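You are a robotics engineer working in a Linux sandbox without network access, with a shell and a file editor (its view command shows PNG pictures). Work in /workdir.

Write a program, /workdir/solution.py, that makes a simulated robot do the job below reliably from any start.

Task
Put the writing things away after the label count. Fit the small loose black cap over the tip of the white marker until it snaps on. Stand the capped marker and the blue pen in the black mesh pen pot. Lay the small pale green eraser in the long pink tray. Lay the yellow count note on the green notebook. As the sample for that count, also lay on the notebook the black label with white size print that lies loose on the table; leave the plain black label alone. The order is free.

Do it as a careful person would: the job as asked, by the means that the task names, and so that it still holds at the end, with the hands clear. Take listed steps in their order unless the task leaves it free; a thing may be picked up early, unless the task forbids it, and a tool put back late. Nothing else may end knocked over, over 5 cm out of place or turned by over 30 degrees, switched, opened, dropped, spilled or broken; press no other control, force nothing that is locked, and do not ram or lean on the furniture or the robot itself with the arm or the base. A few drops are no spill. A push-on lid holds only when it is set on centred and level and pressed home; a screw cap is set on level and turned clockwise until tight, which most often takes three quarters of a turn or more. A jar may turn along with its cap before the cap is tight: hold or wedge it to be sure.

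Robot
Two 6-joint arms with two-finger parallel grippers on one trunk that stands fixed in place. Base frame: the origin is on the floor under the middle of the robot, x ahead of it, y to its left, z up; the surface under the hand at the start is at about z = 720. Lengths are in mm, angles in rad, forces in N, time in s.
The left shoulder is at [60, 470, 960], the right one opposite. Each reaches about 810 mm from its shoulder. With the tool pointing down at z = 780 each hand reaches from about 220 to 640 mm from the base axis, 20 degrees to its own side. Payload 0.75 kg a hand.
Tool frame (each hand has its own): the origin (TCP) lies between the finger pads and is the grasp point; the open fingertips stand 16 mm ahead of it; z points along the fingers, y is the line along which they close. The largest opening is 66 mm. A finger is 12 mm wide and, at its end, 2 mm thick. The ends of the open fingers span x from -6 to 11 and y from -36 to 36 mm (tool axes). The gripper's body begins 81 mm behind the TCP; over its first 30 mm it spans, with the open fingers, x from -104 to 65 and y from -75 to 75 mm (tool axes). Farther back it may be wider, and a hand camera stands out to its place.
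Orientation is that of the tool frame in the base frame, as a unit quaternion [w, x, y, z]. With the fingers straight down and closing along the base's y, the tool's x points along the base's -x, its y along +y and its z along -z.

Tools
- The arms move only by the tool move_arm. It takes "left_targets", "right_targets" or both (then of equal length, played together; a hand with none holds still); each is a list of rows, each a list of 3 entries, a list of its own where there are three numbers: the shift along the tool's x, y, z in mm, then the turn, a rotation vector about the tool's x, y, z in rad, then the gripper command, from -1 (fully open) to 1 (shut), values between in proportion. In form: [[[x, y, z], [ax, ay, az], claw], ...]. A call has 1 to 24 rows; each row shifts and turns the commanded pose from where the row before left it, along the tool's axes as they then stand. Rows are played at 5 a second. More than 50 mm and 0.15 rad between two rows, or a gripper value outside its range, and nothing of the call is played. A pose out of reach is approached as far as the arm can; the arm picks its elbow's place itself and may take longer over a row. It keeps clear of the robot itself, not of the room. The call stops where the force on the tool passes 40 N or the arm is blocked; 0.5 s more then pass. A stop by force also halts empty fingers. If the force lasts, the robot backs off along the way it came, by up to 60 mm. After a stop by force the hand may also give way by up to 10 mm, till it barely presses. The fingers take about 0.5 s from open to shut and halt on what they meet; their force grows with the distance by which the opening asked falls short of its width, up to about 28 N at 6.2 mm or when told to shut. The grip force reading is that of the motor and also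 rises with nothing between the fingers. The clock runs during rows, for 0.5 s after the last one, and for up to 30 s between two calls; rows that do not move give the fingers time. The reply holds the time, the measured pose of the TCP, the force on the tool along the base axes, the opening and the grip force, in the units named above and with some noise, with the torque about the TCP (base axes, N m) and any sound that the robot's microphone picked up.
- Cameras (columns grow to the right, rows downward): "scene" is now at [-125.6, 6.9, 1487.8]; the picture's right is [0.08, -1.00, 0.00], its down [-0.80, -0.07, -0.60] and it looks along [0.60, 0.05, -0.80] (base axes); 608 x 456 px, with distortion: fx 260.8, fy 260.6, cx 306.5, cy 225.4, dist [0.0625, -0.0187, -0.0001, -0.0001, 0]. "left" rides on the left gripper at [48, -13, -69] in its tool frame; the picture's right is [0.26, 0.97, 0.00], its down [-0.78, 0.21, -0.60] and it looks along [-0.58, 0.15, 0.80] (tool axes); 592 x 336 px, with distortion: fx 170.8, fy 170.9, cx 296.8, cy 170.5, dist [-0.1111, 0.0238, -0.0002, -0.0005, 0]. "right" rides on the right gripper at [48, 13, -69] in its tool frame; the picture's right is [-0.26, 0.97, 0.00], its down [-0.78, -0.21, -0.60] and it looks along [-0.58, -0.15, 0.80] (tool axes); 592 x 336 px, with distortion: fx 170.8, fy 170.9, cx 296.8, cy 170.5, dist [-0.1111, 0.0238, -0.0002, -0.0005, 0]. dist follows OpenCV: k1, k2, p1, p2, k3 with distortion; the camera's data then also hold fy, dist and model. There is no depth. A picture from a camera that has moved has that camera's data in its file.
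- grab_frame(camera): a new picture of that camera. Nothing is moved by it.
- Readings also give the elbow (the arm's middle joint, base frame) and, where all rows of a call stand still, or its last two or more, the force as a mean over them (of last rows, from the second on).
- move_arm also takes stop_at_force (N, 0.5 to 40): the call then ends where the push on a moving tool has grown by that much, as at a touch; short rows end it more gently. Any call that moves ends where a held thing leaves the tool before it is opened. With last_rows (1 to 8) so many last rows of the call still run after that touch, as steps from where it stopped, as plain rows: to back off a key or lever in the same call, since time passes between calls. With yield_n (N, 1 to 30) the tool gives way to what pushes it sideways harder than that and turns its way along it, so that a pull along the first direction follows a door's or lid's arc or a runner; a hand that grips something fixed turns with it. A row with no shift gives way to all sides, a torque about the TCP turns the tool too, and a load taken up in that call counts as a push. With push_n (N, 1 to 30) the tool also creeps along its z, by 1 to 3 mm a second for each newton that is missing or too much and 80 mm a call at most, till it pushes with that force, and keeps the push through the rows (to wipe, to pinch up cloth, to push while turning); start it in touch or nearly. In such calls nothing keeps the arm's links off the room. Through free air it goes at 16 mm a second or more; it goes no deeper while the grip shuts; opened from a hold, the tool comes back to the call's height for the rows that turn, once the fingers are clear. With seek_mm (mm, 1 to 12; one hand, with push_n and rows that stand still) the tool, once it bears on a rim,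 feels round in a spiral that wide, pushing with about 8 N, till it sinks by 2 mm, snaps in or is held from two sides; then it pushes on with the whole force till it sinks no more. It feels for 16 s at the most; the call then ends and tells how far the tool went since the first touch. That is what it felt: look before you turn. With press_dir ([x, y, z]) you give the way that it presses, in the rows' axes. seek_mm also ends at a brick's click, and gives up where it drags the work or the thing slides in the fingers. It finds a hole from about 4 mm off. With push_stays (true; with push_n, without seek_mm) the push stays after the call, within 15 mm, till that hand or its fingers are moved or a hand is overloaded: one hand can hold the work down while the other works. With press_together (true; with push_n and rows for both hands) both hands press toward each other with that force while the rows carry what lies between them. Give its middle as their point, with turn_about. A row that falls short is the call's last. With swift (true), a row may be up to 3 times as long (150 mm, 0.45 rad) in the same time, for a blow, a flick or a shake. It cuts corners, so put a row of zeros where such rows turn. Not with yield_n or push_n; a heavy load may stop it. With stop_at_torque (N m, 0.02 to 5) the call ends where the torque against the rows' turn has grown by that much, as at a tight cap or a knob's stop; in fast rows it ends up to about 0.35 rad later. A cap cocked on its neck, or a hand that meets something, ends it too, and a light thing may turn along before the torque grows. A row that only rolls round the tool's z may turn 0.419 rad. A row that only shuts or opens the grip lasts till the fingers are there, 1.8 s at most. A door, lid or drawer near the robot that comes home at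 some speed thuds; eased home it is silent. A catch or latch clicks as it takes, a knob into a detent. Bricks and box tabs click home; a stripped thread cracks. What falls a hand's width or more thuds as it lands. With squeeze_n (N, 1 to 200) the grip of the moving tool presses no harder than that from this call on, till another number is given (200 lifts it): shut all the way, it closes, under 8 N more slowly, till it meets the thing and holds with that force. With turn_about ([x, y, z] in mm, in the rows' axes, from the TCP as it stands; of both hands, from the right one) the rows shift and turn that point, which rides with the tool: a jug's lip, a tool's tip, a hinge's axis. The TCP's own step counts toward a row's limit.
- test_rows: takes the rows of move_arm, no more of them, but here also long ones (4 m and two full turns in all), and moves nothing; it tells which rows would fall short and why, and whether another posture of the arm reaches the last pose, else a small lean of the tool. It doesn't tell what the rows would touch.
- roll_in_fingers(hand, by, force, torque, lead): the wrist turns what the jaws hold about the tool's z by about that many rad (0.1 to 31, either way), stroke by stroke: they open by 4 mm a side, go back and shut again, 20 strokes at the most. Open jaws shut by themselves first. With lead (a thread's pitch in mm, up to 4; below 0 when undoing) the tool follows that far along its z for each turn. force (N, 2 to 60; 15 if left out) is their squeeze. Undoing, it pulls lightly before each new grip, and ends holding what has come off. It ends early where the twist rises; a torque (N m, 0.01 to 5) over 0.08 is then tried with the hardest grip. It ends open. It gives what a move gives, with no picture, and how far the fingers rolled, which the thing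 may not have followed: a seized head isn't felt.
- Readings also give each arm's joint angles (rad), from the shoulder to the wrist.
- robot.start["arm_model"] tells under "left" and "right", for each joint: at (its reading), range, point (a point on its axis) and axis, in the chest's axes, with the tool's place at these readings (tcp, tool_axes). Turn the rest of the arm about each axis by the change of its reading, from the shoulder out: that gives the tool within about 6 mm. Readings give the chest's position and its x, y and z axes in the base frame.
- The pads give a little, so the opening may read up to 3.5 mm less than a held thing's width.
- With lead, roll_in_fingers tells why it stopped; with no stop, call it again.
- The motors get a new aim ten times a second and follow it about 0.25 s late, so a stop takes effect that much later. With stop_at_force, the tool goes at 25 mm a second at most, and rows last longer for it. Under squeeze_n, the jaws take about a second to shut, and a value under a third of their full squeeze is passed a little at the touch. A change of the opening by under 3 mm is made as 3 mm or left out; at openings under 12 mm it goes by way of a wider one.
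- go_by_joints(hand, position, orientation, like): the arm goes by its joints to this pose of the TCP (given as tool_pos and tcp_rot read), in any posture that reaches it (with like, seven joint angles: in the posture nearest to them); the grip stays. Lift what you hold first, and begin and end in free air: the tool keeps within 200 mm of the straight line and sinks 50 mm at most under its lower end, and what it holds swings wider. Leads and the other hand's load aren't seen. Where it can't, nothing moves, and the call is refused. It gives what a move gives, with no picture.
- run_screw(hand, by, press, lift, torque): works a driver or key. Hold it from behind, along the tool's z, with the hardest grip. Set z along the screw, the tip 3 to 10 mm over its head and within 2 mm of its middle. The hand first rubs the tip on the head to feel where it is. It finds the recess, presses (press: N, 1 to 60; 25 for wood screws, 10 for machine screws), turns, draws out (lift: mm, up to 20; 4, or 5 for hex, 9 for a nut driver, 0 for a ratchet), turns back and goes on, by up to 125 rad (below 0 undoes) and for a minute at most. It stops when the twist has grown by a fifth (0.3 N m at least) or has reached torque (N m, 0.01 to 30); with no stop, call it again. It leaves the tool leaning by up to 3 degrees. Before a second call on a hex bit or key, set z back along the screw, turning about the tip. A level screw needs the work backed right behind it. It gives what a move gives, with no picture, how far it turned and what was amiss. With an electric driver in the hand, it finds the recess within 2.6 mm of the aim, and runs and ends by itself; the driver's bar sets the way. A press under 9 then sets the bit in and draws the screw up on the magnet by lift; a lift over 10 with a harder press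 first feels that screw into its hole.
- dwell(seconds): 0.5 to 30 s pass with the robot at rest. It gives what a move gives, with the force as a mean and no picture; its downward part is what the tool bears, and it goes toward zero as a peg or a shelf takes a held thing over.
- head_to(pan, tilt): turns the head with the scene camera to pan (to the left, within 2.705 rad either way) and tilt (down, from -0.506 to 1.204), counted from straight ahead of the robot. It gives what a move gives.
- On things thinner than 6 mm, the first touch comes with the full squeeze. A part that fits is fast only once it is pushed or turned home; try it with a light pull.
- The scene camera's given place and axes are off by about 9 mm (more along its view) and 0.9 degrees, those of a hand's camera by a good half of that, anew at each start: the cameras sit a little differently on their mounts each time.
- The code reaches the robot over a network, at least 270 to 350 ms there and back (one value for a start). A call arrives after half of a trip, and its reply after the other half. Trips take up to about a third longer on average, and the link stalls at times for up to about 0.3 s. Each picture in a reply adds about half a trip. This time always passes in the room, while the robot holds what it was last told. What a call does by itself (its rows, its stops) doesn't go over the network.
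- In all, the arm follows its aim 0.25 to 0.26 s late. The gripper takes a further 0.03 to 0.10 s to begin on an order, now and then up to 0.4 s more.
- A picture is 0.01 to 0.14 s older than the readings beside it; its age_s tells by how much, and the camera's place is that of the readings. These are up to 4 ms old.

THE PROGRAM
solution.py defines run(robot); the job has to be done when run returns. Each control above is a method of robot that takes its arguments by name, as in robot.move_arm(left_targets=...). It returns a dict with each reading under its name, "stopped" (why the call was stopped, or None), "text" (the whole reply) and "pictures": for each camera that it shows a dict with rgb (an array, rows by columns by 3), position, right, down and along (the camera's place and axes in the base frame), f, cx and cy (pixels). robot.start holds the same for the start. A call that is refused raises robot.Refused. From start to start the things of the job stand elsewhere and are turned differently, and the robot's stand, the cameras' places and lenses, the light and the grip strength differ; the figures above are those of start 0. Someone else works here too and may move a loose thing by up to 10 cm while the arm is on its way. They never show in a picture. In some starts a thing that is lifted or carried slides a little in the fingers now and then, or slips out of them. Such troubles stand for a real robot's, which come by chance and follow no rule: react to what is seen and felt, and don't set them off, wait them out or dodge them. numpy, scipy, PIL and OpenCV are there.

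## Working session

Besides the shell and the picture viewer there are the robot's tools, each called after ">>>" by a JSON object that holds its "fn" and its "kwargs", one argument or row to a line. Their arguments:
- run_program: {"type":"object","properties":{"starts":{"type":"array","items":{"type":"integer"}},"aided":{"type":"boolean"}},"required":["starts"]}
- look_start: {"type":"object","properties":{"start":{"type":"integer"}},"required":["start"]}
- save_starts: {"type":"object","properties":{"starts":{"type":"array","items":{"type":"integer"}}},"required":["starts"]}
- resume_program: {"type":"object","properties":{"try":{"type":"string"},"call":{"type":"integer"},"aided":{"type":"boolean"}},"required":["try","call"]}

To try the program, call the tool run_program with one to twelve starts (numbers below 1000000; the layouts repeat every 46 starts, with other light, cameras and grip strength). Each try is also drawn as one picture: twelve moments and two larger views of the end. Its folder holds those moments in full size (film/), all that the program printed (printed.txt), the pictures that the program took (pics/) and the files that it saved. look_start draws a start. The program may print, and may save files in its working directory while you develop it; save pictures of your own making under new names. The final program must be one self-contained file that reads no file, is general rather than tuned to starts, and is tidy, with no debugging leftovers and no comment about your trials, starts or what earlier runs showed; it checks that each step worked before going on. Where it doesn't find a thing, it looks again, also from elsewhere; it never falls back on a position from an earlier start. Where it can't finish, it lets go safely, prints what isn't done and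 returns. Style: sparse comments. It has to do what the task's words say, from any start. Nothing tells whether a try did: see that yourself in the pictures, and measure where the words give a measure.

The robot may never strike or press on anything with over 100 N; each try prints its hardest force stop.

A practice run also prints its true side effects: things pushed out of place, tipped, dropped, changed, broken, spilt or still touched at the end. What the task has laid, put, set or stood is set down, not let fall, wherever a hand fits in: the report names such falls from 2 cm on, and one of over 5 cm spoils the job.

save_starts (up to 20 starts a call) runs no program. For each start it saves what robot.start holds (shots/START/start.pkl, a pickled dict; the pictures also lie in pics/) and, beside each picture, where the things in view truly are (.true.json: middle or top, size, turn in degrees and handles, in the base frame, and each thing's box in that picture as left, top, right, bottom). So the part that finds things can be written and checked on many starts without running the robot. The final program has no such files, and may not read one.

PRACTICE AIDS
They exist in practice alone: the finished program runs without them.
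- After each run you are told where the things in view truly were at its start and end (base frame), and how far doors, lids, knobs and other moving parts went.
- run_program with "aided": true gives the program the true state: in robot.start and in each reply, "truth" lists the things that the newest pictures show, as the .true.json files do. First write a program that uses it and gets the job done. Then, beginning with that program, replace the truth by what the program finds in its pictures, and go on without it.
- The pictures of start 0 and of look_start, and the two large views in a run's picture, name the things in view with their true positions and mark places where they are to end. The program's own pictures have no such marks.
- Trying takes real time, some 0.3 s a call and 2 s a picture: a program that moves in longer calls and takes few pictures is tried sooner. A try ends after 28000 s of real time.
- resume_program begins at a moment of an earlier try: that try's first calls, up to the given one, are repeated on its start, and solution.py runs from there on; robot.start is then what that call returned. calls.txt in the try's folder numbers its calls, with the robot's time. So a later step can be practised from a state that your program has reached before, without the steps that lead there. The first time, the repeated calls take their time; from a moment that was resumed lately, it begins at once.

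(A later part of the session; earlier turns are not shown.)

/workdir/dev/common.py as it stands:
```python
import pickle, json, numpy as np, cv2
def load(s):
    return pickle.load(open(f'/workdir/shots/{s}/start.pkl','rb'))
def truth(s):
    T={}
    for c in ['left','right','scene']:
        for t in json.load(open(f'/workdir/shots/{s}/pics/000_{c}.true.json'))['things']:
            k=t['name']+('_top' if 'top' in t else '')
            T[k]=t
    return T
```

```bash
cd /workdir; for s in 2 6; do echo == $s; grep -v "^\[[0-9]*|0\]  *\(notebook\|tray\|pot\|note\|eraser\|label\)" runs/039_start$s/dbg.txt | grep -v " in 0 \|holding\|refind" | cut -c1-230; done; echo == 43;  grep "sight\|swing\|!!\|picked" runs/039_start43/dbg.txt | cut -c1-200
```

```text
== 2
[38|89] calib None
[38|89] take_stock
[38|89]  bare, capped 0.93 0.74
[38|89]    notebook [373.1 253.6 726.5] yaw 81 up 0 m 0.92 true [376.0, 254.0, 726.0] 
[38|89]    tray [ 471.1 -238.4  725.5] yaw 90 up 0 m 0.76 true [475.0, -235.0, 725.0] 
[38|89]    pot [ 368.2 -216.9  769. ] yaw 0 up 90 m 0.72 true [373.0, -214.0, 769.0] 
[38|89]    marker [411.2  46.1 726.7] yaw -1 up 0 m 0.93 true [414.0, 49.0, 727.0] 
[38|89]    pen [247.7  67.1 724.8] yaw 58 up 0 m 0.86 true [250.0, 70.0, 725.0] 
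[38|89]    label [406.2 -52.7 720.3] yaw 21 up 0 m 0.93 true [410.0, -50.0, 721.0] 
[38|89]    note [446.5  57.2 720.3] yaw 19 up 0 m 0.86 true [450.0, 60.0, 720.0] 
[38|89]    eraser [ 320.7 -124.2  723.5] yaw 113 up 0 m 0.82 true [325.0, -122.0, 723.0] 
[38|89]    cap [285.3 -82.7 736.5] yaw 0 up 90 m 0.64 true [289.0, -80.0, 736.0] 
[38|89] pick left pen
[46|134]  lowered left p [260.9  88.  723.9] lean 12 w 26.0 g 0.0 F [-6.1, 8.8, 5.5] miss [0.1 0.3 0.6]
[49|140] picked left p [260.8  87.5 753.1] lean 13 w 11.1 g 27.7 F [7.6, -12.5, -8.3]
[49|140] hand_over
[49|140]  meet
[52|0]   sight left 0.7 in hand [-24.8   0.2   0.8] [0.989, 0.014, -0.146] pen [322.3  72.5 806.7] yaw -91 up 44 m 0.00 true [326.0, 72.0, 805.0]
[60|0]  sight left 0.68 in hand [-24.4   1.1   5.5] [0.984, 0.014, -0.176] pen [321.6  69.6 805.3] yaw -91 up 46 m 0.00 true [327.0, 72.0, 807.0]
[67|0]  sight left 0.68 in hand [-24.4   1.2   5.1] [0.985, 0.011, -0.174] pen [321.7  69.8 806.7] yaw -91 up 46 m 0.00 true [327.0, 72.0, 808.0]
[70|177]  withdraw
[73|187] recover
[74|188]  lay_down right p [321.8  36.8 844.6] lean 44 w 8.8 g 28.4 F [-2.8, -4.8, 4.3]
[75|0]   sight right 0.75 in hand [-0.4 -0.8 52.8] [0.018, 0.019, -1.0] pen [323.2  72.7 805.9] yaw -93 up 47 m 0.00 true [328.0, 74.0, 808.0]
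[75|0]   set_down right pen
[75|0]    !! set_down Blocked no room or reach for the right hand
[75|0]   swing_down right p [321.9  36.7 844.6] lean 44 w 8.8 g 28.4 F [-2.8, -4.8, 4.3]
[78|0]    arc right p [395.   -9.2 837. ] lean 26 w 8.8 g 28.2 F [2.1, 5.1, 6.0] miss [-0.6 -0.  -1.1] pen [418.2 -10.  789.5] yaw 178 up 63 m 0.00 true [423.0, -8.0, 793.0] 90
[80|0]    arc right p [382.9  -9.8 826.7] lean 26 w 8.8 g 27.9 F [11.0, 21.4, -1.9] miss [ 0.7 -0.7 -3.4] pen [406.1 -11.  779.3] yaw 177 up 63 m 0.00 true [413.0, -10.0, 784.0] 90
[82|0]    arc right p [369.6  -9.1 818.4] lean 26 w 8.6 g 28.0 F [10.6, 21.8, -1.5] miss [-0.1  0.1 -2.3] pen [398.9 -10.1 774.5] yaw 178 up 56 m 0.00 true [405.0, -9.0, 779.0] 88
[84|0]    arc right p [356.8  -9.7 806.9] lean 26 w 8.6 g 27.5 F [2.6, 7.9, 5.8] miss [-1.7 -0.5 -2.8] pen [391.7 -10.7 767.3] yaw 178 up 49 m 0.00 true [399.0, -9.0, 773.0] 85
[86|0]    arc right p [348.5  -9.5 798.4] lean 26 w 8.6 g 27.2 F [1.7, 5.0, 6.9] miss [-0.3 -0.3  0.9] pen [388.2 -10.5 763.5] yaw 178 up 42 m 0.00 true [394.0, -8.0, 768.0] 82
[88|0]    arc right p [340.   -9.1 785.8] lean 26 w 8.8 g 28.1 F [1.4, 3.6, 6.0] miss [-0.5  0.1  1.6] pen [384.2  -9.9 756.4] yaw 179 up 35 m 0.00 true [390.0, -8.0, 761.0] 78
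[90|0]    arc right p [334.4  -9.4 770.7] lean 26 w 8.8 g 27.7 F [0.9, 4.9, 5.6] miss [ 0.3 -0.3  0.8] pen [382.2 -10.2 747.2] yaw 179 up 28 m 0.00 true [388.0, -8.0, 753.0] 75
[92|0]    arc right p [329.7  -9.3 755.7] lean 26 w 8.8 g 28.2 F [0.9, 4.7, 6.4] miss [ 0.4 -0.2  0.7] pen [380.4 -10.1 738.6] yaw 179 up 21 m 0.00 true [385.0, -8.0, 744.0] 74
[94|0]    arc right p [326.8  -9.4 739.5] lean 26 w 8.8 g 27.9 F [2.1, 3.4, 6.4] miss [ 0.3 -0.2 -0.1] pen [379.6 -10.2 729. ] yaw 179 up 14 m 0.00 true [384.0, -8.0, 736.0] 73
[96|0]    arc right p [326.2  -8.3 725.1] lean 26 w 8.8 g 28.2 F [-7.1, -16.6, 6.8] miss [0.7 0.8 1.1] pen [380.3  -9.3 721.4] yaw 179 up 7 m 0.00 true [384.0, -7.0, 728.0] 72
[96|0]    let_go right p [326.2  -8.3 725.1] lean 26 w 8.8 g 28.2 F [-7.1, -16.6, 6.8]
[100|224] take_stock
[135|314]  bare, capped 0.95 0.74
[135|314]    notebook [373.2 253.  726.5] yaw 81 up 0 m 0.92 true [376.0, 254.0, 726.0] 
[135|314]    tray [ 471.5 -238.7  725.5] yaw 90 up 0 m 0.82 true [475.0, -235.0, 725.0] 
[135|314]    pot [ 369.  -216.7  769. ] yaw 0 up 90 m 0.72 true [373.0, -214.0, 769.0] 
[135|314]    marker [410.8  46.4 726.7] yaw -1 up 0 m 0.95 true [414.0, 49.0, 727.0] 
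[135|314]    label [406.3 -52.8 720.3] yaw 21 up 0 m 0.93 true [410.0, -50.0, 721.0] 
[135|314]    note [446.5  57.4 720.3] yaw 18 up 0 m 0.87 true [450.0, 60.0, 720.0] 
[135|314]    eraser [ 320.7 -124.3  723.5] yaw 113 up 0 m 0.85 true [325.0, -122.0, 723.0] 
[135|314]    cap [285.4 -81.4 736.5] yaw 0 up 90 m 0.81 true [289.0, -80.0, 736.0] 
[135|314]    pen [379.7  -9.  724.8] yaw 180 up 0 m 0.87 true [384.0, -7.0, 726.0] 
[135|314] pick left marker
[144|349]  lowered left p [429.9  45.6 724.1] lean 1 w 30.0 g 0.0 F [-0.2, -0.3, 2.9] miss [ 0.4 -0.7  1.6]
[148|356] picked left p [431.4  44.8 753.3] lean 0 w 12.2 g 27.9 F [16.7, -18.5, -7.3]
[148|356] pick right cap
[159|381]  lowered right p [285.2 -82.4 734.5] lean 0 w 33.8 g 0.1 F [-2.4, -4.1, 2.9] miss [ 0.6 -0.4 -3.5]
[162|386] picked right p [284.2 -81.6 768.3] lean 0 w 12.6 g 27.9 F [5.6, 10.0, -9.3]
[162|386] try_cap
[162|386]  meet
[167|0]   sight left 0.85 in hand [-19.    0.   -3.6] [0.999, -0.013, -0.042] marker [321.   66.1 809.1] yaw -88 up 47 m 0.00 true [325.0, 68.0, 808.0]
[174|0]  both 0.86 [ 0.8 -1.1 -2.4]
[174|0]  aimed [-20.1  -0.8  -0.3] [100.   -0.3  -1.2] [-0.4  0.   0.1] [   2.7   -0.  -100. ]
[174|0]  slide_cap_on
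[196|445]  push 4 2.14 0.92 True
[197|446] withdraw
[200|456] recover
[201|458]  lay_down right p [323.9  29.8 840.8] lean 43 w 12.6 g 27.9 F [-4.0, -5.2, 2.1]
[202|0]   sight right 0.9 in hand [-2.2  0.4 58.4] [-0.002, -0.014, -1.0] capped marker [324.8  70.2 798.4] yaw -88 up 46 m 0.00 true [327.0, 71.0, 802.0]
[202|0]   set_down right capped marker
[202|0]    !! set_down Blocked no room or reach for the right hand
[202|0]   swing_down right p [323.9  29.9 840.9] lean 43 w 12.6 g 27.9 F [-4.0, -5.2, 2.1]
[205|0]    arc right p [288.  -69.1 841.5] lean 26 w 12.6 g 28.1 F [2.8, 3.7, 6.5] miss [0.9 1.3 0.4] capped marker [264.8 -68.6 787.9] yaw -2 up 64 m 0.00 true [268.0, -66.0, 793.0] 26
[207|0]    arc right p [301.  -69.9 832.7] lean 26 w 12.6 g 27.4 F [-15.3, -16.4, 0.5] miss [ 0.1  0.5 -0.7] capped marker [277.7 -69.7 779. ] yaw -2 up 64 m 0.00 true [281.0, -67.0, 784.0] 26
[209|0]    arc right p [313.3 -69.5 825.7] lean 26 w 12.6 g 28.2 F [-15.7, -16.8, 3.9] miss [-0.1  0.9  1.8] capped marker [283.3 -69.  775.9] yaw -2 up 57 m 0.00 true [289.0, -67.0, 779.0] 30
[211|0]    arc right p [326.6 -69.9 816.1] lean 26 w 12.6 g 28.2 F [-15.8, -16.8, 4.8] miss [1.7 0.5 3.1] capped marker [290.3 -69.2 770.9] yaw -2 up 50 m 0.00 true [295.0, -67.0, 774.0] 38
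[213|0]    arc right p [335.7 -70.2 802.9] lean 26 w 12.6 g 28.2 F [-17.3, -17.5, 4.3] miss [0.8 0.2 2.1] capped marker [293.7 -69.6 763.1] yaw -1 up 43 m 0.00 true [297.0, -67.0, 768.0] 48
[215|0]    arc right p [343.6 -69.9 788.8] lean 26 w 12.6 g 27.8 F [-17.4, -16.8, 4.6] miss [0.4 0.5 1.4] capped marker [296.8 -69.4 754.9] yaw -1 up 36 m 0.00 true [300.0, -67.0, 761.0] 57
[217|0]    arc right p [349.7 -70.1 774.7] lean 26 w 12.6 g 27.9 F [-15.6, -16.3, 6.2] miss [-0.1  0.2  1.6] capped marker [298.7 -69.6 747.4] yaw -1 up 29 m 0.00 true [302.0, -68.0, 754.0] 64
[219|0]    arc right p [354.4 -70.7 758.8] lean 26 w 12.6 g 27.7 F [-17.1, -16.9, 6.2] miss [-0.2 -0.3  0.6] capped marker [300.2 -70.2 738.6] yaw -1 up 21 m 0.00 true [303.0, -68.0, 746.0] 72
[221|0]    arc right p [358.1 -68.7 744. ] lean 25 w 12.6 g 27.2 F [-4.2, -4.2, 6.6] miss [0.5 1.7 1.3] capped marker [301.5 -68.4 730.8] yaw -1 up 15 m 0.00 true [305.0, -67.0, 738.0] 79
[223|0]    arc right p [359.1 -69.8 728.1] lean 26 w 12.6 g 28.0 F [-16.7, -16.6, 7.7] miss [0.5 0.6 1.1] capped marker [301.  -69.4 722.7] yaw -1 up 7 m 0.00 true [305.0, -68.0, 730.0] 87
[223|0]    let_go right p [359.1 -69.8 728.1] lean 26 w 12.6 g 28.0 F [-16.7, -16.6, 7.7]
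[227|493] take_stock
[262|582]  bare, capped 0.8 0.94
[262|582]    notebook [373.  253.5 726.5] yaw 81 up 0 m 0.92 true [376.0, 254.0, 726.0] 
[262|582]    tray [ 471.2 -238.2  725.5] yaw 90 up 0 m 0.84 true [475.0, -235.0, 725.0] 
[262|582]    pot [ 368.9 -216.6  769. ] yaw 0 up 90 m 0.77 true [373.0, -214.0, 769.0] 
[262|582]    label [406.5 -52.6 720.3] yaw 21 up 0 m 0.91 true [410.0, -50.0, 721.0] 
[262|582]    note [446.4  59.8 720.3] yaw 20 up 0 m 0.98 true [450.0, 62.0, 721.0] 
[262|582]    eraser [ 320.7 -124.6  723.5] yaw 112 up 0 m 0.86 true [325.0, -122.0, 723.0] 
[262|582]    pen [379.6  -9.  724.8] yaw 180 up 0 m 0.85 true [384.0, -7.0, 726.0] 
[262|582]    capped marker [302.2 -68.3 727. ] yaw -2 up 0 m 0.94 true [305.0, -66.0, 727.0] 
[262|582] pick left capped marker
[272|616]  lowered left p [327.5 -69.  722.7] lean 7 w 30.0 g 0.0 F [-4.6, 6.6, 2.6] miss [-0.7  0.3 -0.8]
[276|623] picked left p [330.4 -70.8 757.7] lean 8 w 12.2 g 28.2 F [15.7, -26.6, -7.4]
[276|623] hand_over
[276|623]  meet
[281|0]   sight left 0.85 in hand [-26.3  -0.2  -5.2] [0.994, 0.019, 0.11] capped marker [321.9  71.8 808.5] yaw -93 up 38 m 0.00 true [326.0, 73.0, 807.0]
[287|0]  sight left 0.73 in hand [-26.1   0.8  -1.6] [1.0, -0.008, 0.001] capped marker [319.9  69.5 807.7] yaw -90 up 44 m 0.00 true [325.0, 73.0, 808.0]
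[292|0]  sight left 0.71 in hand [-26.    0.7  -1.9] [1.0, -0.009, 0.001] capped marker [319.6  69.6 808.7] yaw -90 up 44 m 0.00 true [325.0, 73.0, 809.0]
[295|660]  withdraw
[299|0] sight right 0.87 in hand [-1.2  0.3 49.4] [0.005, -0.01, -1.0] capped marker [320.5  69.8 809.5] yaw -91 up 44 m 0.00 true [325.0, 74.0, 809.0]
[300|670] set_down right capped marker
[302|0]  sight right 0.8 in hand [-2.1 -0.2 52.1] [0.007, -0.012, -1.0] capped marker [ 351.  -228.6  934.7] yaw -149 up 78 m 0.00 true [355.0, -227.0, 936.0]
[308|685]  floor 3 1.11
[309|686]  floor 6 1.6
[310|688]  let_go right p [ 341.5 -230.6  837.1] lean 11 w 15.1 g 28.0 F [-1.6, -3.5, 8.5]
[313|694] set right p [ 340.4 -232.1  891.6] lean 11 w 35.3 g 0.2 F [-1.4, 0.7, -10.2]
[313|694] confirm capped marker
[314|0] confirmed capped marker [ 350.6 -221.1  783.9] yaw -160 up 68 m 1.00 true [354.0, -225.0, 788.0]
[314|0] take_stock
[348|781]  bare, capped 0 0
[348|781]    notebook [373.  253.3 726.5] yaw 81 up 0 m 0.90 true [376.0, 254.0, 726.0] 
[348|781]    tray [ 471.  -238.8  725.5] yaw 90 up 0 m 0.79 true [475.0, -235.0, 725.0] 
[348|781]    pot [ 368.5 -216.7  769. ] yaw 0 up 90 m 0.66 true [373.0, -214.0, 769.0] 
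[348|781]    label [406.3 -52.5 720.3] yaw 22 up 0 m 0.93 true [410.0, -50.0, 721.0] 
[348|781]    note [446.3  59.8 720.3] yaw 20 up 0 m 0.98 true [450.0, 62.0, 721.0] 
[348|781]    eraser [ 320.6 -124.3  723.5] yaw 113 up 0 m 0.86 true [325.0, -122.0, 723.0] 
[348|781]    pen [379.6  -8.8 724.8] yaw 180 up 0 m 0.89 true [384.0, -7.0, 726.0] 
[348|781]    capped marker [ 346.  -223.5  787.3] yaw -169 up 79 m 0.89 true [354.0, -225.0, 788.0] DONE
[348|781] recover
== 6
[38|88] calib None
[38|88] take_stock
[38|88]  bare, capped 0.92 0.73
[38|88]    notebook [435.1 307.3 726.5] yaw 25 up 0 m 0.95 true [435.0, 302.0, 726.0] 
[38|88]    tray [ 519.4 -332.7  725.5] yaw 89 up 0 m 0.74 true [514.0, -339.0, 725.0] 
[38|88]    pot [ 425.4 -233.5  769. ] yaw 0 up 90 m 0.63 true [422.0, -239.0, 769.0] 
[38|88]    marker [466.4   4.2 726.7] yaw 0 up 0 m 0.92 true [464.0, -1.0, 727.0] 
[38|88]    label [462.8 -94.3 720.3] yaw 21 up 0 m 0.94 true [460.0, -100.0, 721.0] 
[38|88]    pen [289.1  67.5 724.8] yaw 131 up 0 m 0.90 true [288.0, 63.0, 725.0] 
[38|88]    note [501.6  15.7 720.3] yaw 19 up 0 m 0.85 true [500.0, 10.0, 720.0] 
[38|88]    cap [ 342.4 -125.5  736.5] yaw 0 up 90 m 0.86 true [339.0, -130.0, 736.0] 
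[38|88]    eraser [ 460.7 -304.7  723.5] yaw -17 up 0 m 0.59 true [454.0, -309.0, 723.0] 
[38|88] pick left pen
[49|136]  lowered left p [272.3  87.6 721. ] lean 1 w 26.0 g 0.1 F [-6.6, 10.1, 4.0] miss [ 0.   0.7 -0.7]
[52|141] picked left p [271.1  88.9 749.2] lean 1 w 11.2 g 27.9 F [3.7, -5.6, -9.3]
[52|141] hand_over
[52|141]  meet
[56|0]   sight left 0.76 in hand [-26.8   0.8  -3.5] [0.998, -0.014, -0.063] pen [377.8  71.8 805.5] yaw -89 up 50 m 0.00 true [379.0, 67.0, 805.0]
[62|0]  sight left 0.69 in hand [-26.9   1.2  -1.6] [1.0, 0.002, 0.0] pen [378.4  69.7 806. ] yaw -91 up 46 m 0.00 true [379.0, 66.0, 807.0]
[69|0]  sight left 0.72 in hand [-26.8   1.2  -1.7] [1.0, 0.002, 0.006] pen [378.3  69.4 807.3] yaw -91 up 46 m 0.00 true [379.0, 66.0, 808.0]
[74|178]  withdraw
[77|187] recover
[78|189]  lay_down right p [379.1  36.4 841.9] lean 44 w 8.7 g 28.2 F [-2.5, -3.5, 3.1]
[79|0]   sight right 0.78 in hand [-0.9  0.6 52. ] [0.017, 0.0, -1.0] pen [380.7  72.8 804.9] yaw -92 up 46 m 0.00 true [381.0, 67.0, 808.0]
[79|0]   set_down right pen
[79|0]    !! set_down Blocked no room or reach for the right hand
[79|0]   swing_down right p [379.2  36.2 841.8] lean 44 w 8.7 g 28.2 F [-2.5, -3.5, 3.1]
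[82|0]    arc right p [389.2 -53.2 832.6] lean 25 w 8.7 g 28.0 F [-0.4, 1.3, 4.5] miss [-2.4 -2.6 -4.5] pen [412.4 -52.9 786. ] yaw 179 up 64 m 0.00 true [410.0, -59.0, 790.0] 85
[84|0]    arc right p [378.4 -54.  825.2] lean 26 w 8.7 g 28.0 F [9.6, 15.0, -2.6] miss [ 0.3 -3.4 -4.1] pen [401.8 -53.9 778.7] yaw 179 up 63 m 0.00 true [401.0, -60.0, 784.0] 85
[86|0]    arc right p [365.5 -53.1 817.2] lean 26 w 8.7 g 28.0 F [6.1, 12.5, -1.3] miss [-0.2 -2.5 -2.6] pen [394.8 -52.7 774.1] yaw 180 up 56 m 0.00 true [393.0, -60.0, 779.0] 81
[88|0]    arc right p [354.1 -53.  807.6] lean 26 w 8.7 g 27.9 F [0.0, 2.9, 7.6] miss [-0.5 -2.4 -1.4] pen [388.9 -52.3 768.7] yaw -180 up 49 m 0.00 true [387.0, -59.0, 774.0] 77
[90|0]    arc right p [343.3 -52.  794.9] lean 26 w 8.7 g 28.6 F [0.7, 2.4, 7.5] miss [-1.6 -1.4 -1.9] pen [383.  -51.3 760.8] yaw -180 up 42 m 0.00 true [381.0, -58.0, 767.0] 74
[92|0]    arc right p [336.  -51.8 782.6] lean 26 w 8.7 g 28.2 F [0.8, 2.7, 6.8] miss [-0.7 -1.2 -0.9] pen [380.  -51.1 753.8] yaw -180 up 35 m 0.00 true [378.0, -58.0, 760.0] 73
[94|0]    arc right p [330.1 -51.9 768.5] lean 26 w 8.7 g 28.0 F [0.4, 3.1, 6.6] miss [-0.1 -1.3 -0.9] pen [377.7 -51.  745.5] yaw -180 up 28 m 0.00 true [375.0, -58.0, 752.0] 71
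[96|0]    arc right p [325.7 -52.1 754.5] lean 26 w 8.7 g 28.5 F [1.6, 3.7, 6.0] miss [ 0.2 -1.5 -0. ] pen [376.3 -51.4 738.1] yaw -180 up 21 m 0.00 true [373.0, -58.0, 745.0] 69
[98|0]    arc right p [322.8 -52.3 739.8] lean 26 w 8.7 g 28.6 F [0.1, 3.0, 7.4] miss [ 0.1 -1.8  0.5] pen [375.4 -51.5 729.8] yaw -180 up 14 m 0.00 true [372.0, -58.0, 736.0] 69
[100|0]    arc right p [321.3 -51.8 724.5] lean 26 w 8.7 g 27.7 F [-5.8, -11.6, 7.4] miss [-0.5 -1.2  0.8] pen [375.1 -51.1 721.2] yaw -180 up 7 m 0.00 true [371.0, -57.0, 729.0] 70
[100|0]    let_go right p [321.3 -51.8 724.5] lean 26 w 8.7 g 27.7 F [-5.8, -11.6, 7.4]
[103|222] take_stock
[138|311]  bare, capped 0.93 0.71
[138|311]    notebook [435.5 306.8 726.5] yaw 25 up 0 m 0.92 true [435.0, 302.0, 726.0] 
[138|311]    tray [ 513.8 -334.1  725.5] yaw 87 up 0 m 0.70 true [514.0, -339.0, 725.0] 
[138|311]    pot [ 425.8 -233.6  769. ] yaw 0 up 90 m 0.65 true [422.0, -239.0, 769.0] 
[138|311]    marker [466.9   4.2 726.7] yaw 0 up 0 m 0.93 true [464.0, -1.0, 727.0] 
[138|311]    label [462.8 -94.5 720.3] yaw 23 up 0 m 0.94 true [460.0, -100.0, 721.0] 
[138|311]    note [502.   15.9 720.3] yaw 19 up 0 m 0.86 true [500.0, 10.0, 720.0] 
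[138|311]    cap [ 342.7 -125.7  736.5] yaw 0 up 90 m 0.89 true [339.0, -130.0, 736.0] 
[138|311]    eraser [ 459.7 -306.1  723.5] yaw -10 up 0 m 0.67 true [454.0, -309.0, 723.0] 
[138|311]    pen [372.5 -52.6 724.8] yaw 180 up 0 m 0.85 true [371.0, -57.0, 726.0] 
[138|311] pick left marker
[146|344]  lowered left p [486.    6.9 723. ] lean 20 w 29.4 g 0.0 F [-10.4, 13.2, 6.1] miss [-1.1  1.7 -1.9]
[151|353] picked left p [487.5   4.8 755.7] lean 22 w 12.1 g 28.2 F [16.9, -22.4, -7.4]
[151|353] pick right cap
[160|376]  lowered right p [ 342.9 -124.9  734.5] lean 0 w 33.8 g 0.0 F [4.3, 4.6, 2.0] miss [ 0.7  0.5 -3.5]
[163|380] picked right p [ 342.6 -124.7  768.4] lean 0 w 12.4 g 27.6 F [-1.5, -0.8, -7.3]
[163|380] try_cap
[163|380]  meet
[166|0]   sight left 0.87 in hand [-19.6  -0.2 -11.1] [0.959, -0.003, 0.282] marker [379.   69.  810.1] yaw -90 up 47 m 0.00 true [379.0, 63.0, 810.0]
[173|0]  both 0.87 [ 0.6 -0.5 -2.5]
[173|0]  aimed [-21.5  -0.4  -7.4] [94.9  0.9 31.6] [-0.6  0.   1.3] [  -0.2   -0.  -100. ]
[173|0]  slide_cap_on
[200|443]  push 4 1.98 1.75 False
[201|444]  push 7 1.03 2.07 True
[202|446] withdraw
[206|456] recover
[207|458]  lay_down right p [373.8  29.8 840. ] lean 44 w 12.4 g 28.0 F [-1.6, -2.8, 3.1]
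[208|0]   sight right 0.9 in hand [-2.  -0.1 59.4] [-0.01, -0.019, -1.0] capped marker [375.7  71.1 797.7] yaw -89 up 45 m 0.00 true [374.0, 65.0, 801.0]
[208|0]   set_down right capped marker
[208|0]    !! set_down Blocked no room or reach for the right hand
[208|0]   swing_down right p [373.7  29.5 840.1] lean 44 w 12.4 g 28.0 F [-1.6, -2.8, 3.1]
[211|0]    arc right p [305.5 -89.1 839.6] lean 26 w 12.4 g 28.1 F [2.7, 2.2, 4.4] miss [ 1.4  0.8 -2.1] capped marker [281.7 -89.2 785.1] yaw -3 up 64 m 0.00 true [278.0, -91.0, 790.0] 26
[213|0]    arc right p [315.5 -91.3 830.4] lean 26 w 12.4 g 27.7 F [-14.1, -13.3, 1.5] miss [-2.4 -1.5 -3.4] capped marker [291.3 -91.9 776.1] yaw -1 up 63 m 0.00 true [288.0, -94.0, 781.0] 26
[215|0]    arc right p [327.5 -91.  824.4] lean 26 w 12.4 g 27.7 F [-12.7, -11.5, 3.7] miss [-2.9 -1.2  0.1] capped marker [296.6 -91.4 774. ] yaw -2 up 56 m 0.00 true [294.0, -94.0, 778.0] 32
[217|0]    arc right p [339.2 -90.8 814.2] lean 26 w 12.4 g 28.2 F [-12.8, -12.4, 5.4] miss [-2.5 -1.   0.9] capped marker [302.1 -91.  768.6] yaw -2 up 49 m 0.00 true [299.0, -94.0, 773.0] 41
[219|0]    arc right p [350.6 -90.3 801.6] lean 26 w 12.4 g 27.9 F [-14.1, -12.4, 4.8] miss [-1.1 -0.5  0.5] capped marker [307.8 -90.6 761.4] yaw -1 up 42 m 0.00 true [304.0, -94.0, 767.0] 49
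[221|0]    arc right p [358.6 -89.7 786.7] lean 26 w 12.4 g 28.2 F [-13.0, -12.9, 7.3] miss [-1.4  0.2 -0.9] capped marker [311.1 -89.9 752.4] yaw -1 up 35 m 0.00 true [306.0, -93.0, 760.0] 58
[223|0]    arc right p [364.2 -88.9 771.5] lean 26 w 12.4 g 28.1 F [-14.8, -12.6, 6.0] miss [-2.4  0.9 -1.9] capped marker [312.5 -89.2 743.9] yaw -1 up 28 m 0.00 true [308.0, -93.0, 752.0] 66
[225|0]    arc right p [369.4 -88.  756.6] lean 26 w 12.4 g 27.9 F [-14.3, -13.2, 6.5] miss [-1.9  1.9 -1.7] capped marker [314.5 -88.4 736.1] yaw -1 up 21 m 0.00 true [311.0, -92.0, 745.0] 74
[227|0]    arc right p [372.3 -88.2 741.4] lean 26 w 12.4 g 28.3 F [-12.6, -11.0, 5.9] miss [-1.9  1.7 -1.4] capped marker [315.  -88.5 728.4] yaw -1 up 14 m 0.00 true [312.0, -92.0, 737.0] 81
[229|0]    arc right p [373.5 -89.4 727.2] lean 26 w 12.4 g 28.1 F [-8.8, -7.3, 6.7] miss [-1.7  0.5  0.1] capped marker [314.8 -89.6 721.7] yaw -1 up 7 m 0.00 true [312.0, -93.0, 730.0] 87
[229|0]    let_go right p [373.5 -89.4 727.2] lean 26 w 12.4 g 28.1 F [-8.8, -7.3, 6.7]
[234|495] take_stock
[269|583]  bare, capped 0.86 0.93
[269|583]    notebook [435.1 307.2 726.5] yaw 25 up 0 m 0.89 true [435.0, 302.0, 726.0] 
[269|583]    tray [ 519.4 -332.4  725.5] yaw 89 up 0 m 0.78 true [514.0, -339.0, 725.0] 
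[269|583]    pot [ 426.2 -233.9  769. ] yaw 0 up 90 m 0.64 true [422.0, -239.0, 769.0] 
[269|583]    label [463.2 -94.6 720.3] yaw 22 up 0 m 0.92 true [460.0, -100.0, 721.0] 
[269|583]    note [496.3  23.7 720.3] yaw 116 up 0 m 0.95 true [495.0, 18.0, 721.0] 
[269|583]    eraser [ 459.4 -305.8  723.5] yaw -7 up 0 m 0.58 true [454.0, -309.0, 723.0] 
[269|583]    pen [372.  -52.2 724.8] yaw 180 up 0 m 0.88 true [371.0, -57.0, 726.0] 
[269|583]    capped marker [315.7 -89.2 727. ] yaw -0 up 0 m 0.93 true [312.0, -93.0, 727.0] 
[269|583] pick left capped marker
[275|612]  lowered left p [341.6 -89.1 724.4] lean 13 w 30.1 g 0.1 F [-11.8, 26.4, 4.1] miss [-0.5 -0.3  0. ]
[280|620] picked left p [344.5 -90.4 758.4] lean 14 w 12.1 g 28.1 F [11.6, -27.9, -8.2]
[280|620] hand_over
[280|620]  meet
[285|0]   sight left 0.89 in hand [-27.    0.6  -4.7] [0.979, -0.003, 0.205] capped marker [379.1  70.6 802.6] yaw -90 up 43 m 0.00 true [379.0, 68.0, 803.0]
[291|0]  sight left 0.76 in hand [-27.1   0.6  -4.7] [0.981, -0.005, 0.192] capped marker [378.2  70.5 804.2] yaw -89 up 43 m 0.00 true [378.0, 68.0, 804.0]
[294|0]  sight left 0.75 in hand [-27.1   0.6  -5.3] [0.984, -0.007, 0.179] capped marker [378.3  71.  804.9] yaw -89 up 44 m 0.00 true [378.0, 68.0, 805.0]
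[297|654]  withdraw
[301|0] sight right 0.84 in hand [-0.5  0.1 46.9] [0.012, -0.028, -1.0] capped marker [379.2  71.  807.2] yaw -90 up 42 m 0.00 true [379.0, 69.0, 806.0]
[302|665] set_down right capped marker
[305|0]  sight right 0.83 in hand [-1.2 -0.8 51.5] [-0.007, -0.016, -1.0] capped marker [ 427.6 -212.5  933.8] yaw 87 up 81 m 0.00 true [423.0, -216.0, 937.0]
[312|684]  floor 3 0.41
[313|686]  floor 6 0.68
[314|687]  let_go right p [ 431.1 -200.1  835. ] lean 11 w 14.6 g 27.9 F [5.5, 4.0, 9.3]
[317|693] set right p [ 425.5 -200.6  892.3] lean 12 w 34.7 g 0.1 F [0.0, -1.3, -7.5]
[317|693] confirm capped marker
[318|0] confirmed capped marker [ 433.7 -213.3  784.8] yaw 78 up 70 m 1.00 true [425.0, -217.0, 788.0]
[318|0] take_stock
[352|779]  bare, capped 0 0
[352|779]    notebook [435.3 307.3 726.5] yaw 25 up 0 m 0.91 true [435.0, 302.0, 726.0] 
[352|779]    tray [ 519.4 -334.3  725.5] yaw 89 up 0 m 0.76 true [514.0, -339.0, 725.0] 
[352|779]    pot [ 425.6 -233.6  769. ] yaw 0 up 90 m 0.65 true [422.0, -239.0, 769.0] 
[352|779]    label [463.2 -94.5 720.3] yaw 22 up 0 m 0.93 true [460.0, -100.0, 721.0] 
[352|779]    note [496.5  23.5 720.3] yaw 116 up 0 m 0.96 true [495.0, 18.0, 721.0] 
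[352|779]    eraser [ 458.  -305.   723.5] yaw 6 up 0 m 0.52 true [454.0, -309.0, 723.0] 
[352|779]    pen [372.6 -52.4 724.8] yaw 180 up 0 m 0.86 true [371.0, -57.0, 726.0] 
[352|779]    capped marker [ 434.8 -221.3  783.3] yaw 128 up 67 m 0.89 true [425.0, -217.0, 788.0] DONE
[352|779] recover
== 43
[48|133] picked right p [ 262.6 -265.3  751.5] lean 0 w 7.8 g 23.9 F [7.1, 8.2, -9.6]
[91|236]  !! pick Blocked no room or reach for the left hand
[133|0] picked left p [349.  -34.4 773.8] lean 1 w 22.1 g 0.1 F [13.8, -25.2, -5.9]
[176|432]  !! pick Blocked no room or reach for the left hand
[187|471] picked right p [475.9 -49.2 754.4] lean 10 w 12.0 g 23.8 F [14.9, 17.0, -8.2]
[188|0]  sight right 0.97 in hand [-0.7  0.3 -5. ] [-0.985, 0.0, 0.174] marker [476.3 -48.9 759.4] yaw -1 up 0 m 0.00 true [466.0, -49.0, 758.0]
[206|512] picked left p [363.4  31.4 749.8] lean 0 w 12.0 g 23.7 F [8.9, -15.4, -8.8]
[216|537] picked right p [ 349.  -180.1  767.9] lean 0 w 12.6 g 23.9 F [-2.4, -1.4, -9.9]
[220|0]   sight left 0.9 in hand [-21.   -0.1  -6.2] [0.999, -0.008, -0.036] marker [389.   66.4 809.5] yaw -90 up 48 m 0.00 true [380.0, 68.0, 807.0]
[253|0] sight right 0.86 in hand [-0.7  0.2 53.6] [0.009, -0.018, -1.0] capped marker [385.2  68.7 799.4] yaw -88 up 46 m 0.00 true [376.0, 72.0, 799.0]
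[257|0]  sight right 0.8 in hand [-1.9 -0.5 58.4] [-0.002, -0.004, -1.0] capped marker [ 460.5 -405.5  919.1] yaw -30 up 79 m 0.00 true [452.0, -405.0, 924.0]
```

View /workdir/runs/039_start2/film.png

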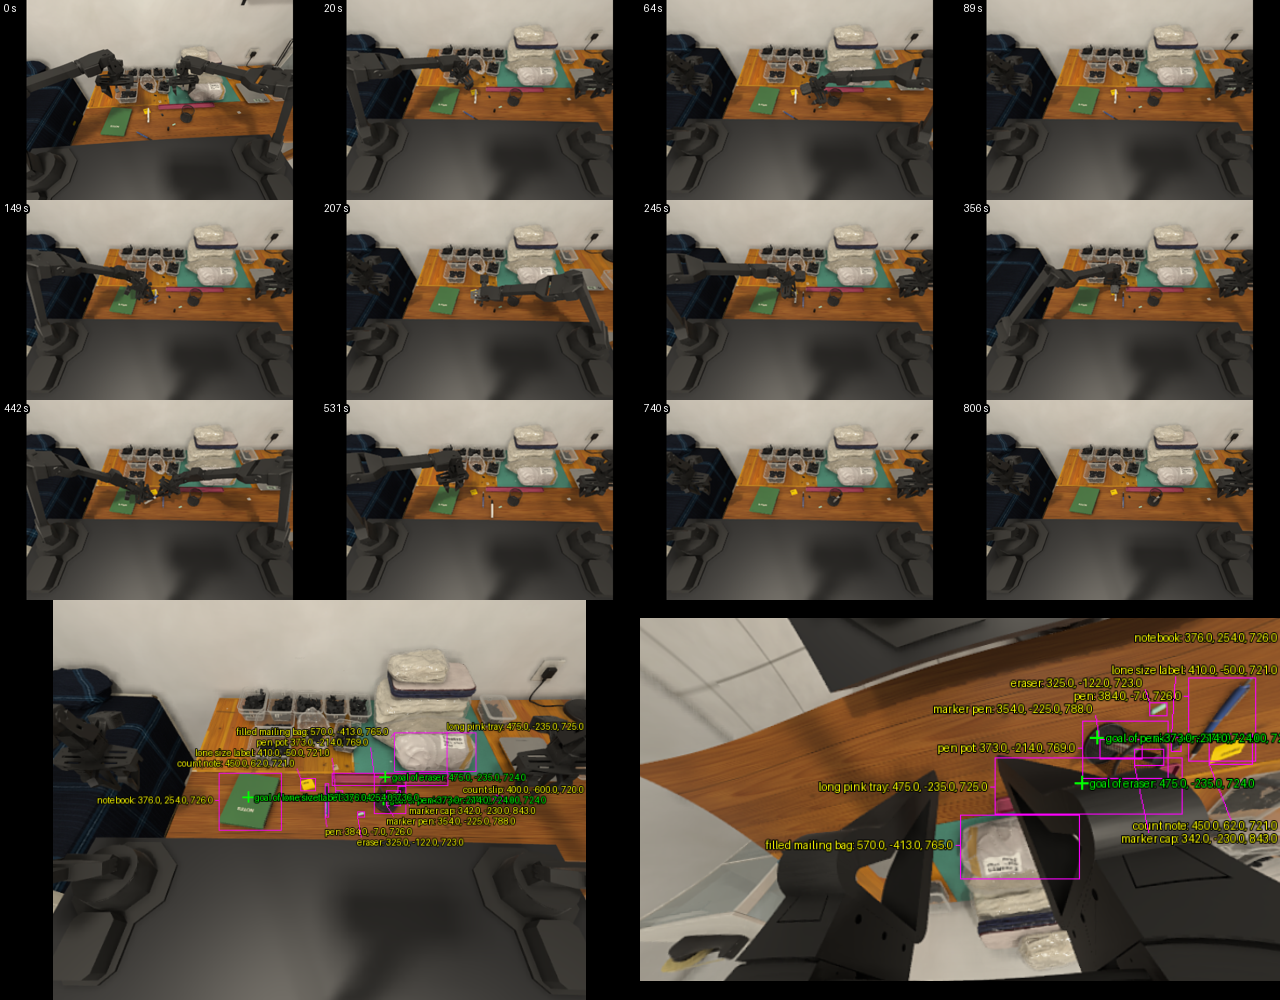

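```bash
cd /workdir/dev; (OMP_NUM_THREADS=1 python3 fake.py $(seq 0 19) > /tmp/fa.txt 2>&1 &); OMP_NUM_THREADS=1 python3 fake.py $(seq 20 39) > /tmp/fb.txt 2>&1; sleep 20; cat /tmp/fa.txt /tmp/fb.txt | cut -c1-260
```

```text
0 r:eras(p0 r0 s0 g32) eras! slide l:labe(p0 r0 s90 g32) labe! r:mark(p-10 r0 s0 g31) lay-r l:mark(p-10 r0 s0 g25) r:cap(p0 r0 s0 g48) capp! l:pen(p0 r0 s0 g32) pen! slide l:note(p0 r0 s90 g32) note!  [107, 1068] 6
1 r:eras(p10 r0 s-0 g30) eras! slide l:labe(p0 r0 s90 g25) labe! l:mark(p20 r0 s0 g27) r:cap(p24 r0 s0 g15) capp! l:pen(p20 r-8 s0 g16) pen! slide l:note(p0 r0 s90 g32) note!  [95, 935] 7
2 r:eras(p10 r0 s0 g15) eras! slide l:labe(p0 r0 s90 g32) labe! l:mark(p0 r0 s0 g31) r:cap(p0 r0 s0 g41) capp! l:pen(p-10 r-8 s0 g18) pen! l:note(p0 r0 s0 g17) note!  [89, 848] 3
3 r:eras(p20 r0 s0 g13) eras! slide l:labe(p0 r0 s90 g32) labe! l:mark(p0 r0 s0 g31) r:cap(p0 r0 s0 g35) capp! l:pen(p0 r0 s-0 g24) pen! l:note(p0 r0 s-0 g25) note!  [89, 905] 3
label: there is no way to slide the label
4 r:eras(p-40 r0 s-0 g3) eras! slide l:mark(p0 r0 s0 g31) r:cap(p8 r-6 s0 g5) capp! r:pen(p30 r0 s0 g19) lay-r l:pen(p0 r0 s-0 g32) pen! l:note(p0 r0 s0 g17) note! slide l:labe(p0 r0 s90 g14) labe!  [109, 1078] 14
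5 r:eras(p0 r0 s-0 g22) eras! slide l:labe(p0 r0 s90 g32) labe! l:mark(p0 r0 s0 g31) r:cap(p0 r0 s0 g45) capp! l:pen(p20 r0 s0 g19) pen! l:note(p0 r0 s0 g17) note!  [89, 871] 4
6 r:eras(p-20 r0 s-90 g19) eras! slide l:labe(p0 r0 s90 g31) labe! l:mark(p20 r8 s0 g24) r:cap(p0 r0 s0 g26) capp! l:pen(p0 r0 s0 g22) pen! slide l:note(p0 r0 s90 g32) note!  [95, 908] 6
7 r:eras(p0 r0 s0 g20) eras! slide slide l:labe(p0 r0 s90 g31) labe! r:mark(p-20 r0 s0 g17) lay-r l:mark(p0 r0 s0 g32) r:cap(p0 r0 s0 g46) capp! r:pen(p0 r0 s0 g32) lay-r l:pen(p0 r0 s-0 g32) pen! slide l:note(p0 r0 s90 g32) note!  [123, 1177] 7
label: there is no way to slide the label
8 r:eras(p-10 r0 s0 g18) eras! slide r:mark(p-10 r0 s0 g31) lay-r l:mark(p0 r0 s0 g27) r:cap(p-8 r0 s0 g20) capp! l:pen(p10 r0 s0 g23) pen! slide l:note(p0 r0 s90 g32) note! slide l:labe(p0 r0 s90 g31) labe!  [115, 1108] 8
9 r:eras(p0 r0 s15 g7) eras! slide l:labe(p0 r0 s90 g20) labe! l:mark(p0 r0 s0 g31) r:cap(p0 r0 s0 g31) capp! l:pen(p10 r0 s-0 g30) pen! l:note(p0 r0 s0 g17) note!  [89, 916] 6
10 r:eras(p0 r0 s-0 g31) eras! slide l:labe(p0 r0 s90 g32) labe! l:mark(p20 r8 s0 g24) r:cap(p0 r0 s0 g15) capp! l:pen(p0 r0 s-0 g32) pen! slide l:note(p0 r0 s90 g32) note!  [95, 872] 5
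11 r:eras(p10 r0 s0 g25) eras! slide slide slide l:labe(p0 r0 s90 g31) labe! r:mark(p-10 r0 s0 g31) lay-r l:mark(p0 r0 s0 g32) r:cap(p8 r0 s0 g15) capp! r:pen(p0 r0 s0 g32) lay-r l:pen(p0 r0 s-0 g32) pen! slide l:note(p0 r0 s90 g32) note!  [129, 1146] 7
12 r:eras(p30 r0 s-0 g18) eras! slide l:labe(p0 r0 s90 g25) labe! l:mark(p20 r0 s0 g27) r:cap(p0 r0 s0 g32) capp! l:pen(p30 r0 s-0 g23) lay-l l:pen(p0 r0 s-0 g21) pen! slide l:note(p0 r0 s90 g32) note!  [105, 979] 6
13 r:eras(p20 r0 s-0 g26) eras! slide l:labe(p0 r0 s90 g32) labe! r:mark(p-10 r0 s0 g31) lay-r l:mark(p0 r0 s0 g32) r:cap(p0 r0 s0 g15) capp! r:pen(p0 r0 s-0 g32) lay-r l:pen(p0 r0 s-0 g32) pen! slide l:note(p0 r0 s90 g32) note!  [117, 1094] 5
14 r:eras(p-10 r0 s0 g15) eras! slide l:labe(p0 r0 s90 g12) labe! l:mark(p0 r0 s0 g31) r:cap(p-8 r0 s0 g22) capp! l:pen(p20 r0 s-0 g15) pen! l:note(p0 r0 s-0 g25) note!  [89, 887] 4
15 r:eras(p-10 r0 s0 g13) eras! slide l:labe(p0 r0 s90 g19) labe! l:mark(p20 r8 s0 g24) r:cap(p0 r0 s0 g19) capp! r:pen(p10 r0 s0 g18) lay-r l:pen(p0 r0 s-0 g21) pen! slide l:note(p0 r0 s90 g32) note!  [105, 954] 5
label: there is no way to slide the label
16 r:eras(p-20 r0 s0 g20) eras! slide l:mark(p20 r8 s0 g21) r:cap(p0 r0 s0 g45) capp! r:pen(p0 r0 s-0 g18) lay-r l:pen(p0 r0 s0 g24) pen! slide l:note(p0 r0 s90 g21) note! slide l:labe(p0 r0 s90 g32) labe!  [115, 1128] 6
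label: there is no way to slide the label
17 r:eras(p0 r8 s0 g11) eras! slide l:mark(p20 r0 s0 g27) r:cap(p0 r0 s0 g24) capp! l:pen(p20 r0 s-0 g26) pen! slide l:note(p0 r0 s90 g32) note! slide l:labe(p0 r0 s90 g32) labe!  [105, 998] 6
18 r:eras(p10 r0 s-0 g29) eras! slide l:labe(p0 r0 s90 g31) labe! r:mark(p-10 r0 s0 g31) lay-r l:mark(p0 r0 s0 g24) r:cap(p0 r0 s0 g17) capp! l:pen(p20 r0 s0 g13) pen! slide l:note(p0 r0 s90 g32) note!  [107, 1034] 7
19 r:eras(p30 r8 s-0 g13) eras! slide l:labe(p0 r0 s90 g25) labe! r:mark(p-10 r0 s0 g31) lay-r l:mark(p0 r8 s-0 g14) r:cap(p24 r0 s0 g23) capp! l:pen(p0 r0 s0 g20) pen! slide l:note(p0 r0 s-0 g32) note!  [107, 1093] 8
20 r:eras(p10 r0 s0 g18) eras! slide l:labe(p0 r0 s90 g21) labe! l:mark(p20 r8 s0 g24) r:cap(p0 r0 s0 g45) capp! r:pen(p29 r-15 s-14 g12) lay-r l:pen(p0 r0 s-0 g31) pen! slide l:note(p0 r0 s90 g32) note!  [107, 1033] 18
label: there is no way to slide the label
21 r:eras(p-20 r0 s-0 g25) eras! slide r:mark(p-10 r0 s0 g31) lay-r l:mark(p0 r0 s0 g32) r:cap(p0 r0 s0 g23) capp! l:pen(p10 r8 s0 g15) pen! slide l:note(p0 r0 s90 g32) note! slide l:labe(p0 r0 s90 g31) labe!  [115, 1143] 6
22 r:eras(p0 r0 s-0 g12) eras! slide l:labe(p0 r0 s90 g32) labe! r:mark(p-10 r0 s0 g31) lay-r l:mark(p0 r0 s0 g32) r:cap(p0 r0 s0 g15) capp! l:pen(p-10 r0 s-0 g30) pen! slide l:note(p0 r0 s90 g26) note!  [107, 1056] 8
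23 r:eras(p-10 r-8 s-0 g5) eras! slide l:labe(p0 r0 s90 g30) labe! l:mark(p20 r0 s0 g27) r:cap(p0 r0 s0 g22) capp! l:pen(p20 r0 s0 g14) pen! slide l:note(p0 r0 s90 g32) note!  [95, 904] 8
24 r:eras(p10 r0 s-0 g15) eras! slide slide l:labe(p0 r0 s90 g32) labe! r:mark(p-10 r0 s0 g31) lay-r l:mark(p0 r0 s0 g27) r:cap(p0 r0 s0 g48) capp! l:pen(p0 r0 s0 g19) pen! slide l:note(p0 r0 s90 g32) note!  [113, 1114] 6
25 r:eras(p-10 r0 s-0 g17) eras! slide l:labe(p0 r0 s90 g25) labe! r:mark(p-10 r0 s0 g31) lay-r l:mark(p0 r0 s-0 g32) r:cap(p-8 r0 s0 g21) capp! l:pen(p0 r-8 s-0 g15) pen! slide l:note(p0 r0 s90 g32) note!  [107, 1046] 7
26 r:eras(p0 r0 s-0 g32) eras! slide l:labe(p0 r0 s90 g25) labe! l:mark(p20 r0 s0 g27) r:cap(p0 r0 s0 g32) capp! l:pen(p19 r-15 s14 g13) lay-l l:pen(p0 r0 s0 g31) pen! slide l:note(p0 r0 s90 g32) note!  [107, 921] 16
label: there is no way to slide the label
27 r:eras(p0 r0 s-0 g18) eras! slide r:mark(p-10 r0 s0 g31) lay-r l:mark(p0 r0 s0 g32) r:cap(p0 r0 s0 g48) capp! l:pen(p0 r0 s-0 g29) pen! slide l:note(p0 r0 s90 g32) note! slide l:labe(p0 r0 s90 g32) labe!  [115, 1072] 7
28 r:eras(p10 r-8 s-0 g5) eras! slide l:labe(p0 r0 s90 g25) labe! l:mark(p20 r0 s0 g27) r:cap(p0 r0 s0 g17) capp! l:pen(p0 r0 s0 g32) pen! slide l:note(p0 r0 s90 g32) note!  [95, 908] 7
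29 r:eras(p10 r0 s0 g30) eras! slide l:labe(p0 r0 s-90 g25) labe! l:mark(p0 r0 s0 g21) r:cap(p-8 r0 s0 g21) capp! l:pen(p20 r0 s-0 g18) lay-l l:pen(p0 r0 s-0 g27) pen! l:note(p0 r0 s-0 g16) note!  [99, 971] 5
30 r:eras(p-10 r0 s0 g15) eras! slide l:labe(p0 r0 s90 g32) labe! r:mark(p-10 r0 s0 g31) lay-r l:mark(p0 r0 s-0 g31) r:cap(p0 r0 s0 g42) capp! l:pen(p0 r0 s-0 g25) pen! slide l:note(p0 r0 s90 g32) note!  [108, 1046] 5
31 r:eras(p0 r0 s-0 g32) eras! slide l:labe(p0 r0 s90 g32) labe! l:mark(p20 r8 s0 g24) r:cap(p24 r0 s0 g23) capp! l:pen(p0 r0 s-0 g32) pen! slide l:note(p0 r0 s90 g32) note!  [95, 908] 5
32 r:eras(p10 r0 s-0 g27) eras! slide l:labe(p0 r0 s90 g31) labe! r:mark(p-10 r0 s0 g31) lay-r l:mark(p-10 r0 s0 g25) r:cap(p0 r0 s0 g28) capp! l:pen(p0 r0 s0 g32) pen! slide l:note(p0 r0 s90 g30) note!  [107, 1030] 5
33 r:eras(p-20 r0 s-0 g23) eras! slide l:labe(p0 r0 s90 g24) labe! l:mark(p20 r8 s0 g23) r:cap(p0 r0 s0 g21) capp! l:pen(p10 r0 s0 g29) pen! slide l:note(p0 r0 s90 g32) note!  [95, 939] 6
34 r:eras(p-10 r0 s-0 g11) eras! slide l:labe(p0 r0 s90 g21) labe! l:mark(p20 r8 s0 g24) r:cap(p0 r0 s0 g17) capp! l:pen(p0 r0 s0 g32) pen! slide l:note(p0 r0 s90 g32) note!  [95, 921] 8
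35 r:eras(p10 r0 s-0 g11) eras! slide l:labe(p0 r0 s90 g30) labe! r:mark(p-10 r0 s0 g31) lay-r l:mark(p0 r0 s0 g27) r:cap(p0 r0 s0 g48) capp! l:pen(p10 r0 s-0 g20) pen! slide l:note(p0 r0 s90 g32) note!  [107, 998] 6
36 r:eras(p-20 r8 s0 g18) eras! slide l:labe(p0 r0 s90 g25) labe! l:mark(p20 r0 s0 g27) r:cap(p0 r0 s0 g19) capp! r:pen(p-40 r0 s0 g20) lay-r l:pen(p0 r0 s-0 g27) pen! slide l:note(p0 r0 s90 g32) note!  [105, 1062] 8
37 r:eras(p-10 r0 s0 g11) eras! slide l:labe(p0 r0 s90 g30) labe! l:mark(p0 r0 s0 g31) r:cap(p0 r0 s0 g45) capp! l:pen(p20 r-8 s-0 g14) pen! l:note(p0 r0 s0 g17) note!  [89, 851] 5
38 r:eras(p29 r15 s14 g7) eras! slide l:labe(p0 r0 s90 g32) labe! l:mark(p0 r0 s0 g31) r:cap(p0 r0 s0 g45) capp! l:pen(p0 r0 s-0 g32) pen! l:note(p0 r0 s0 g17) note!  [91, 863] 11
39 r:eras(p30 r0 s-0 g16) eras! slide l:labe(p0 r0 s90 g30) labe! l:mark(p20 r8 s0 g24) r:cap(p0 r0 s0 g44) capp! l:pen(p-10 r0 s0 g12) pen! slide l:note(p0 r0 s90 g32) note!  [95, 939] 6
```

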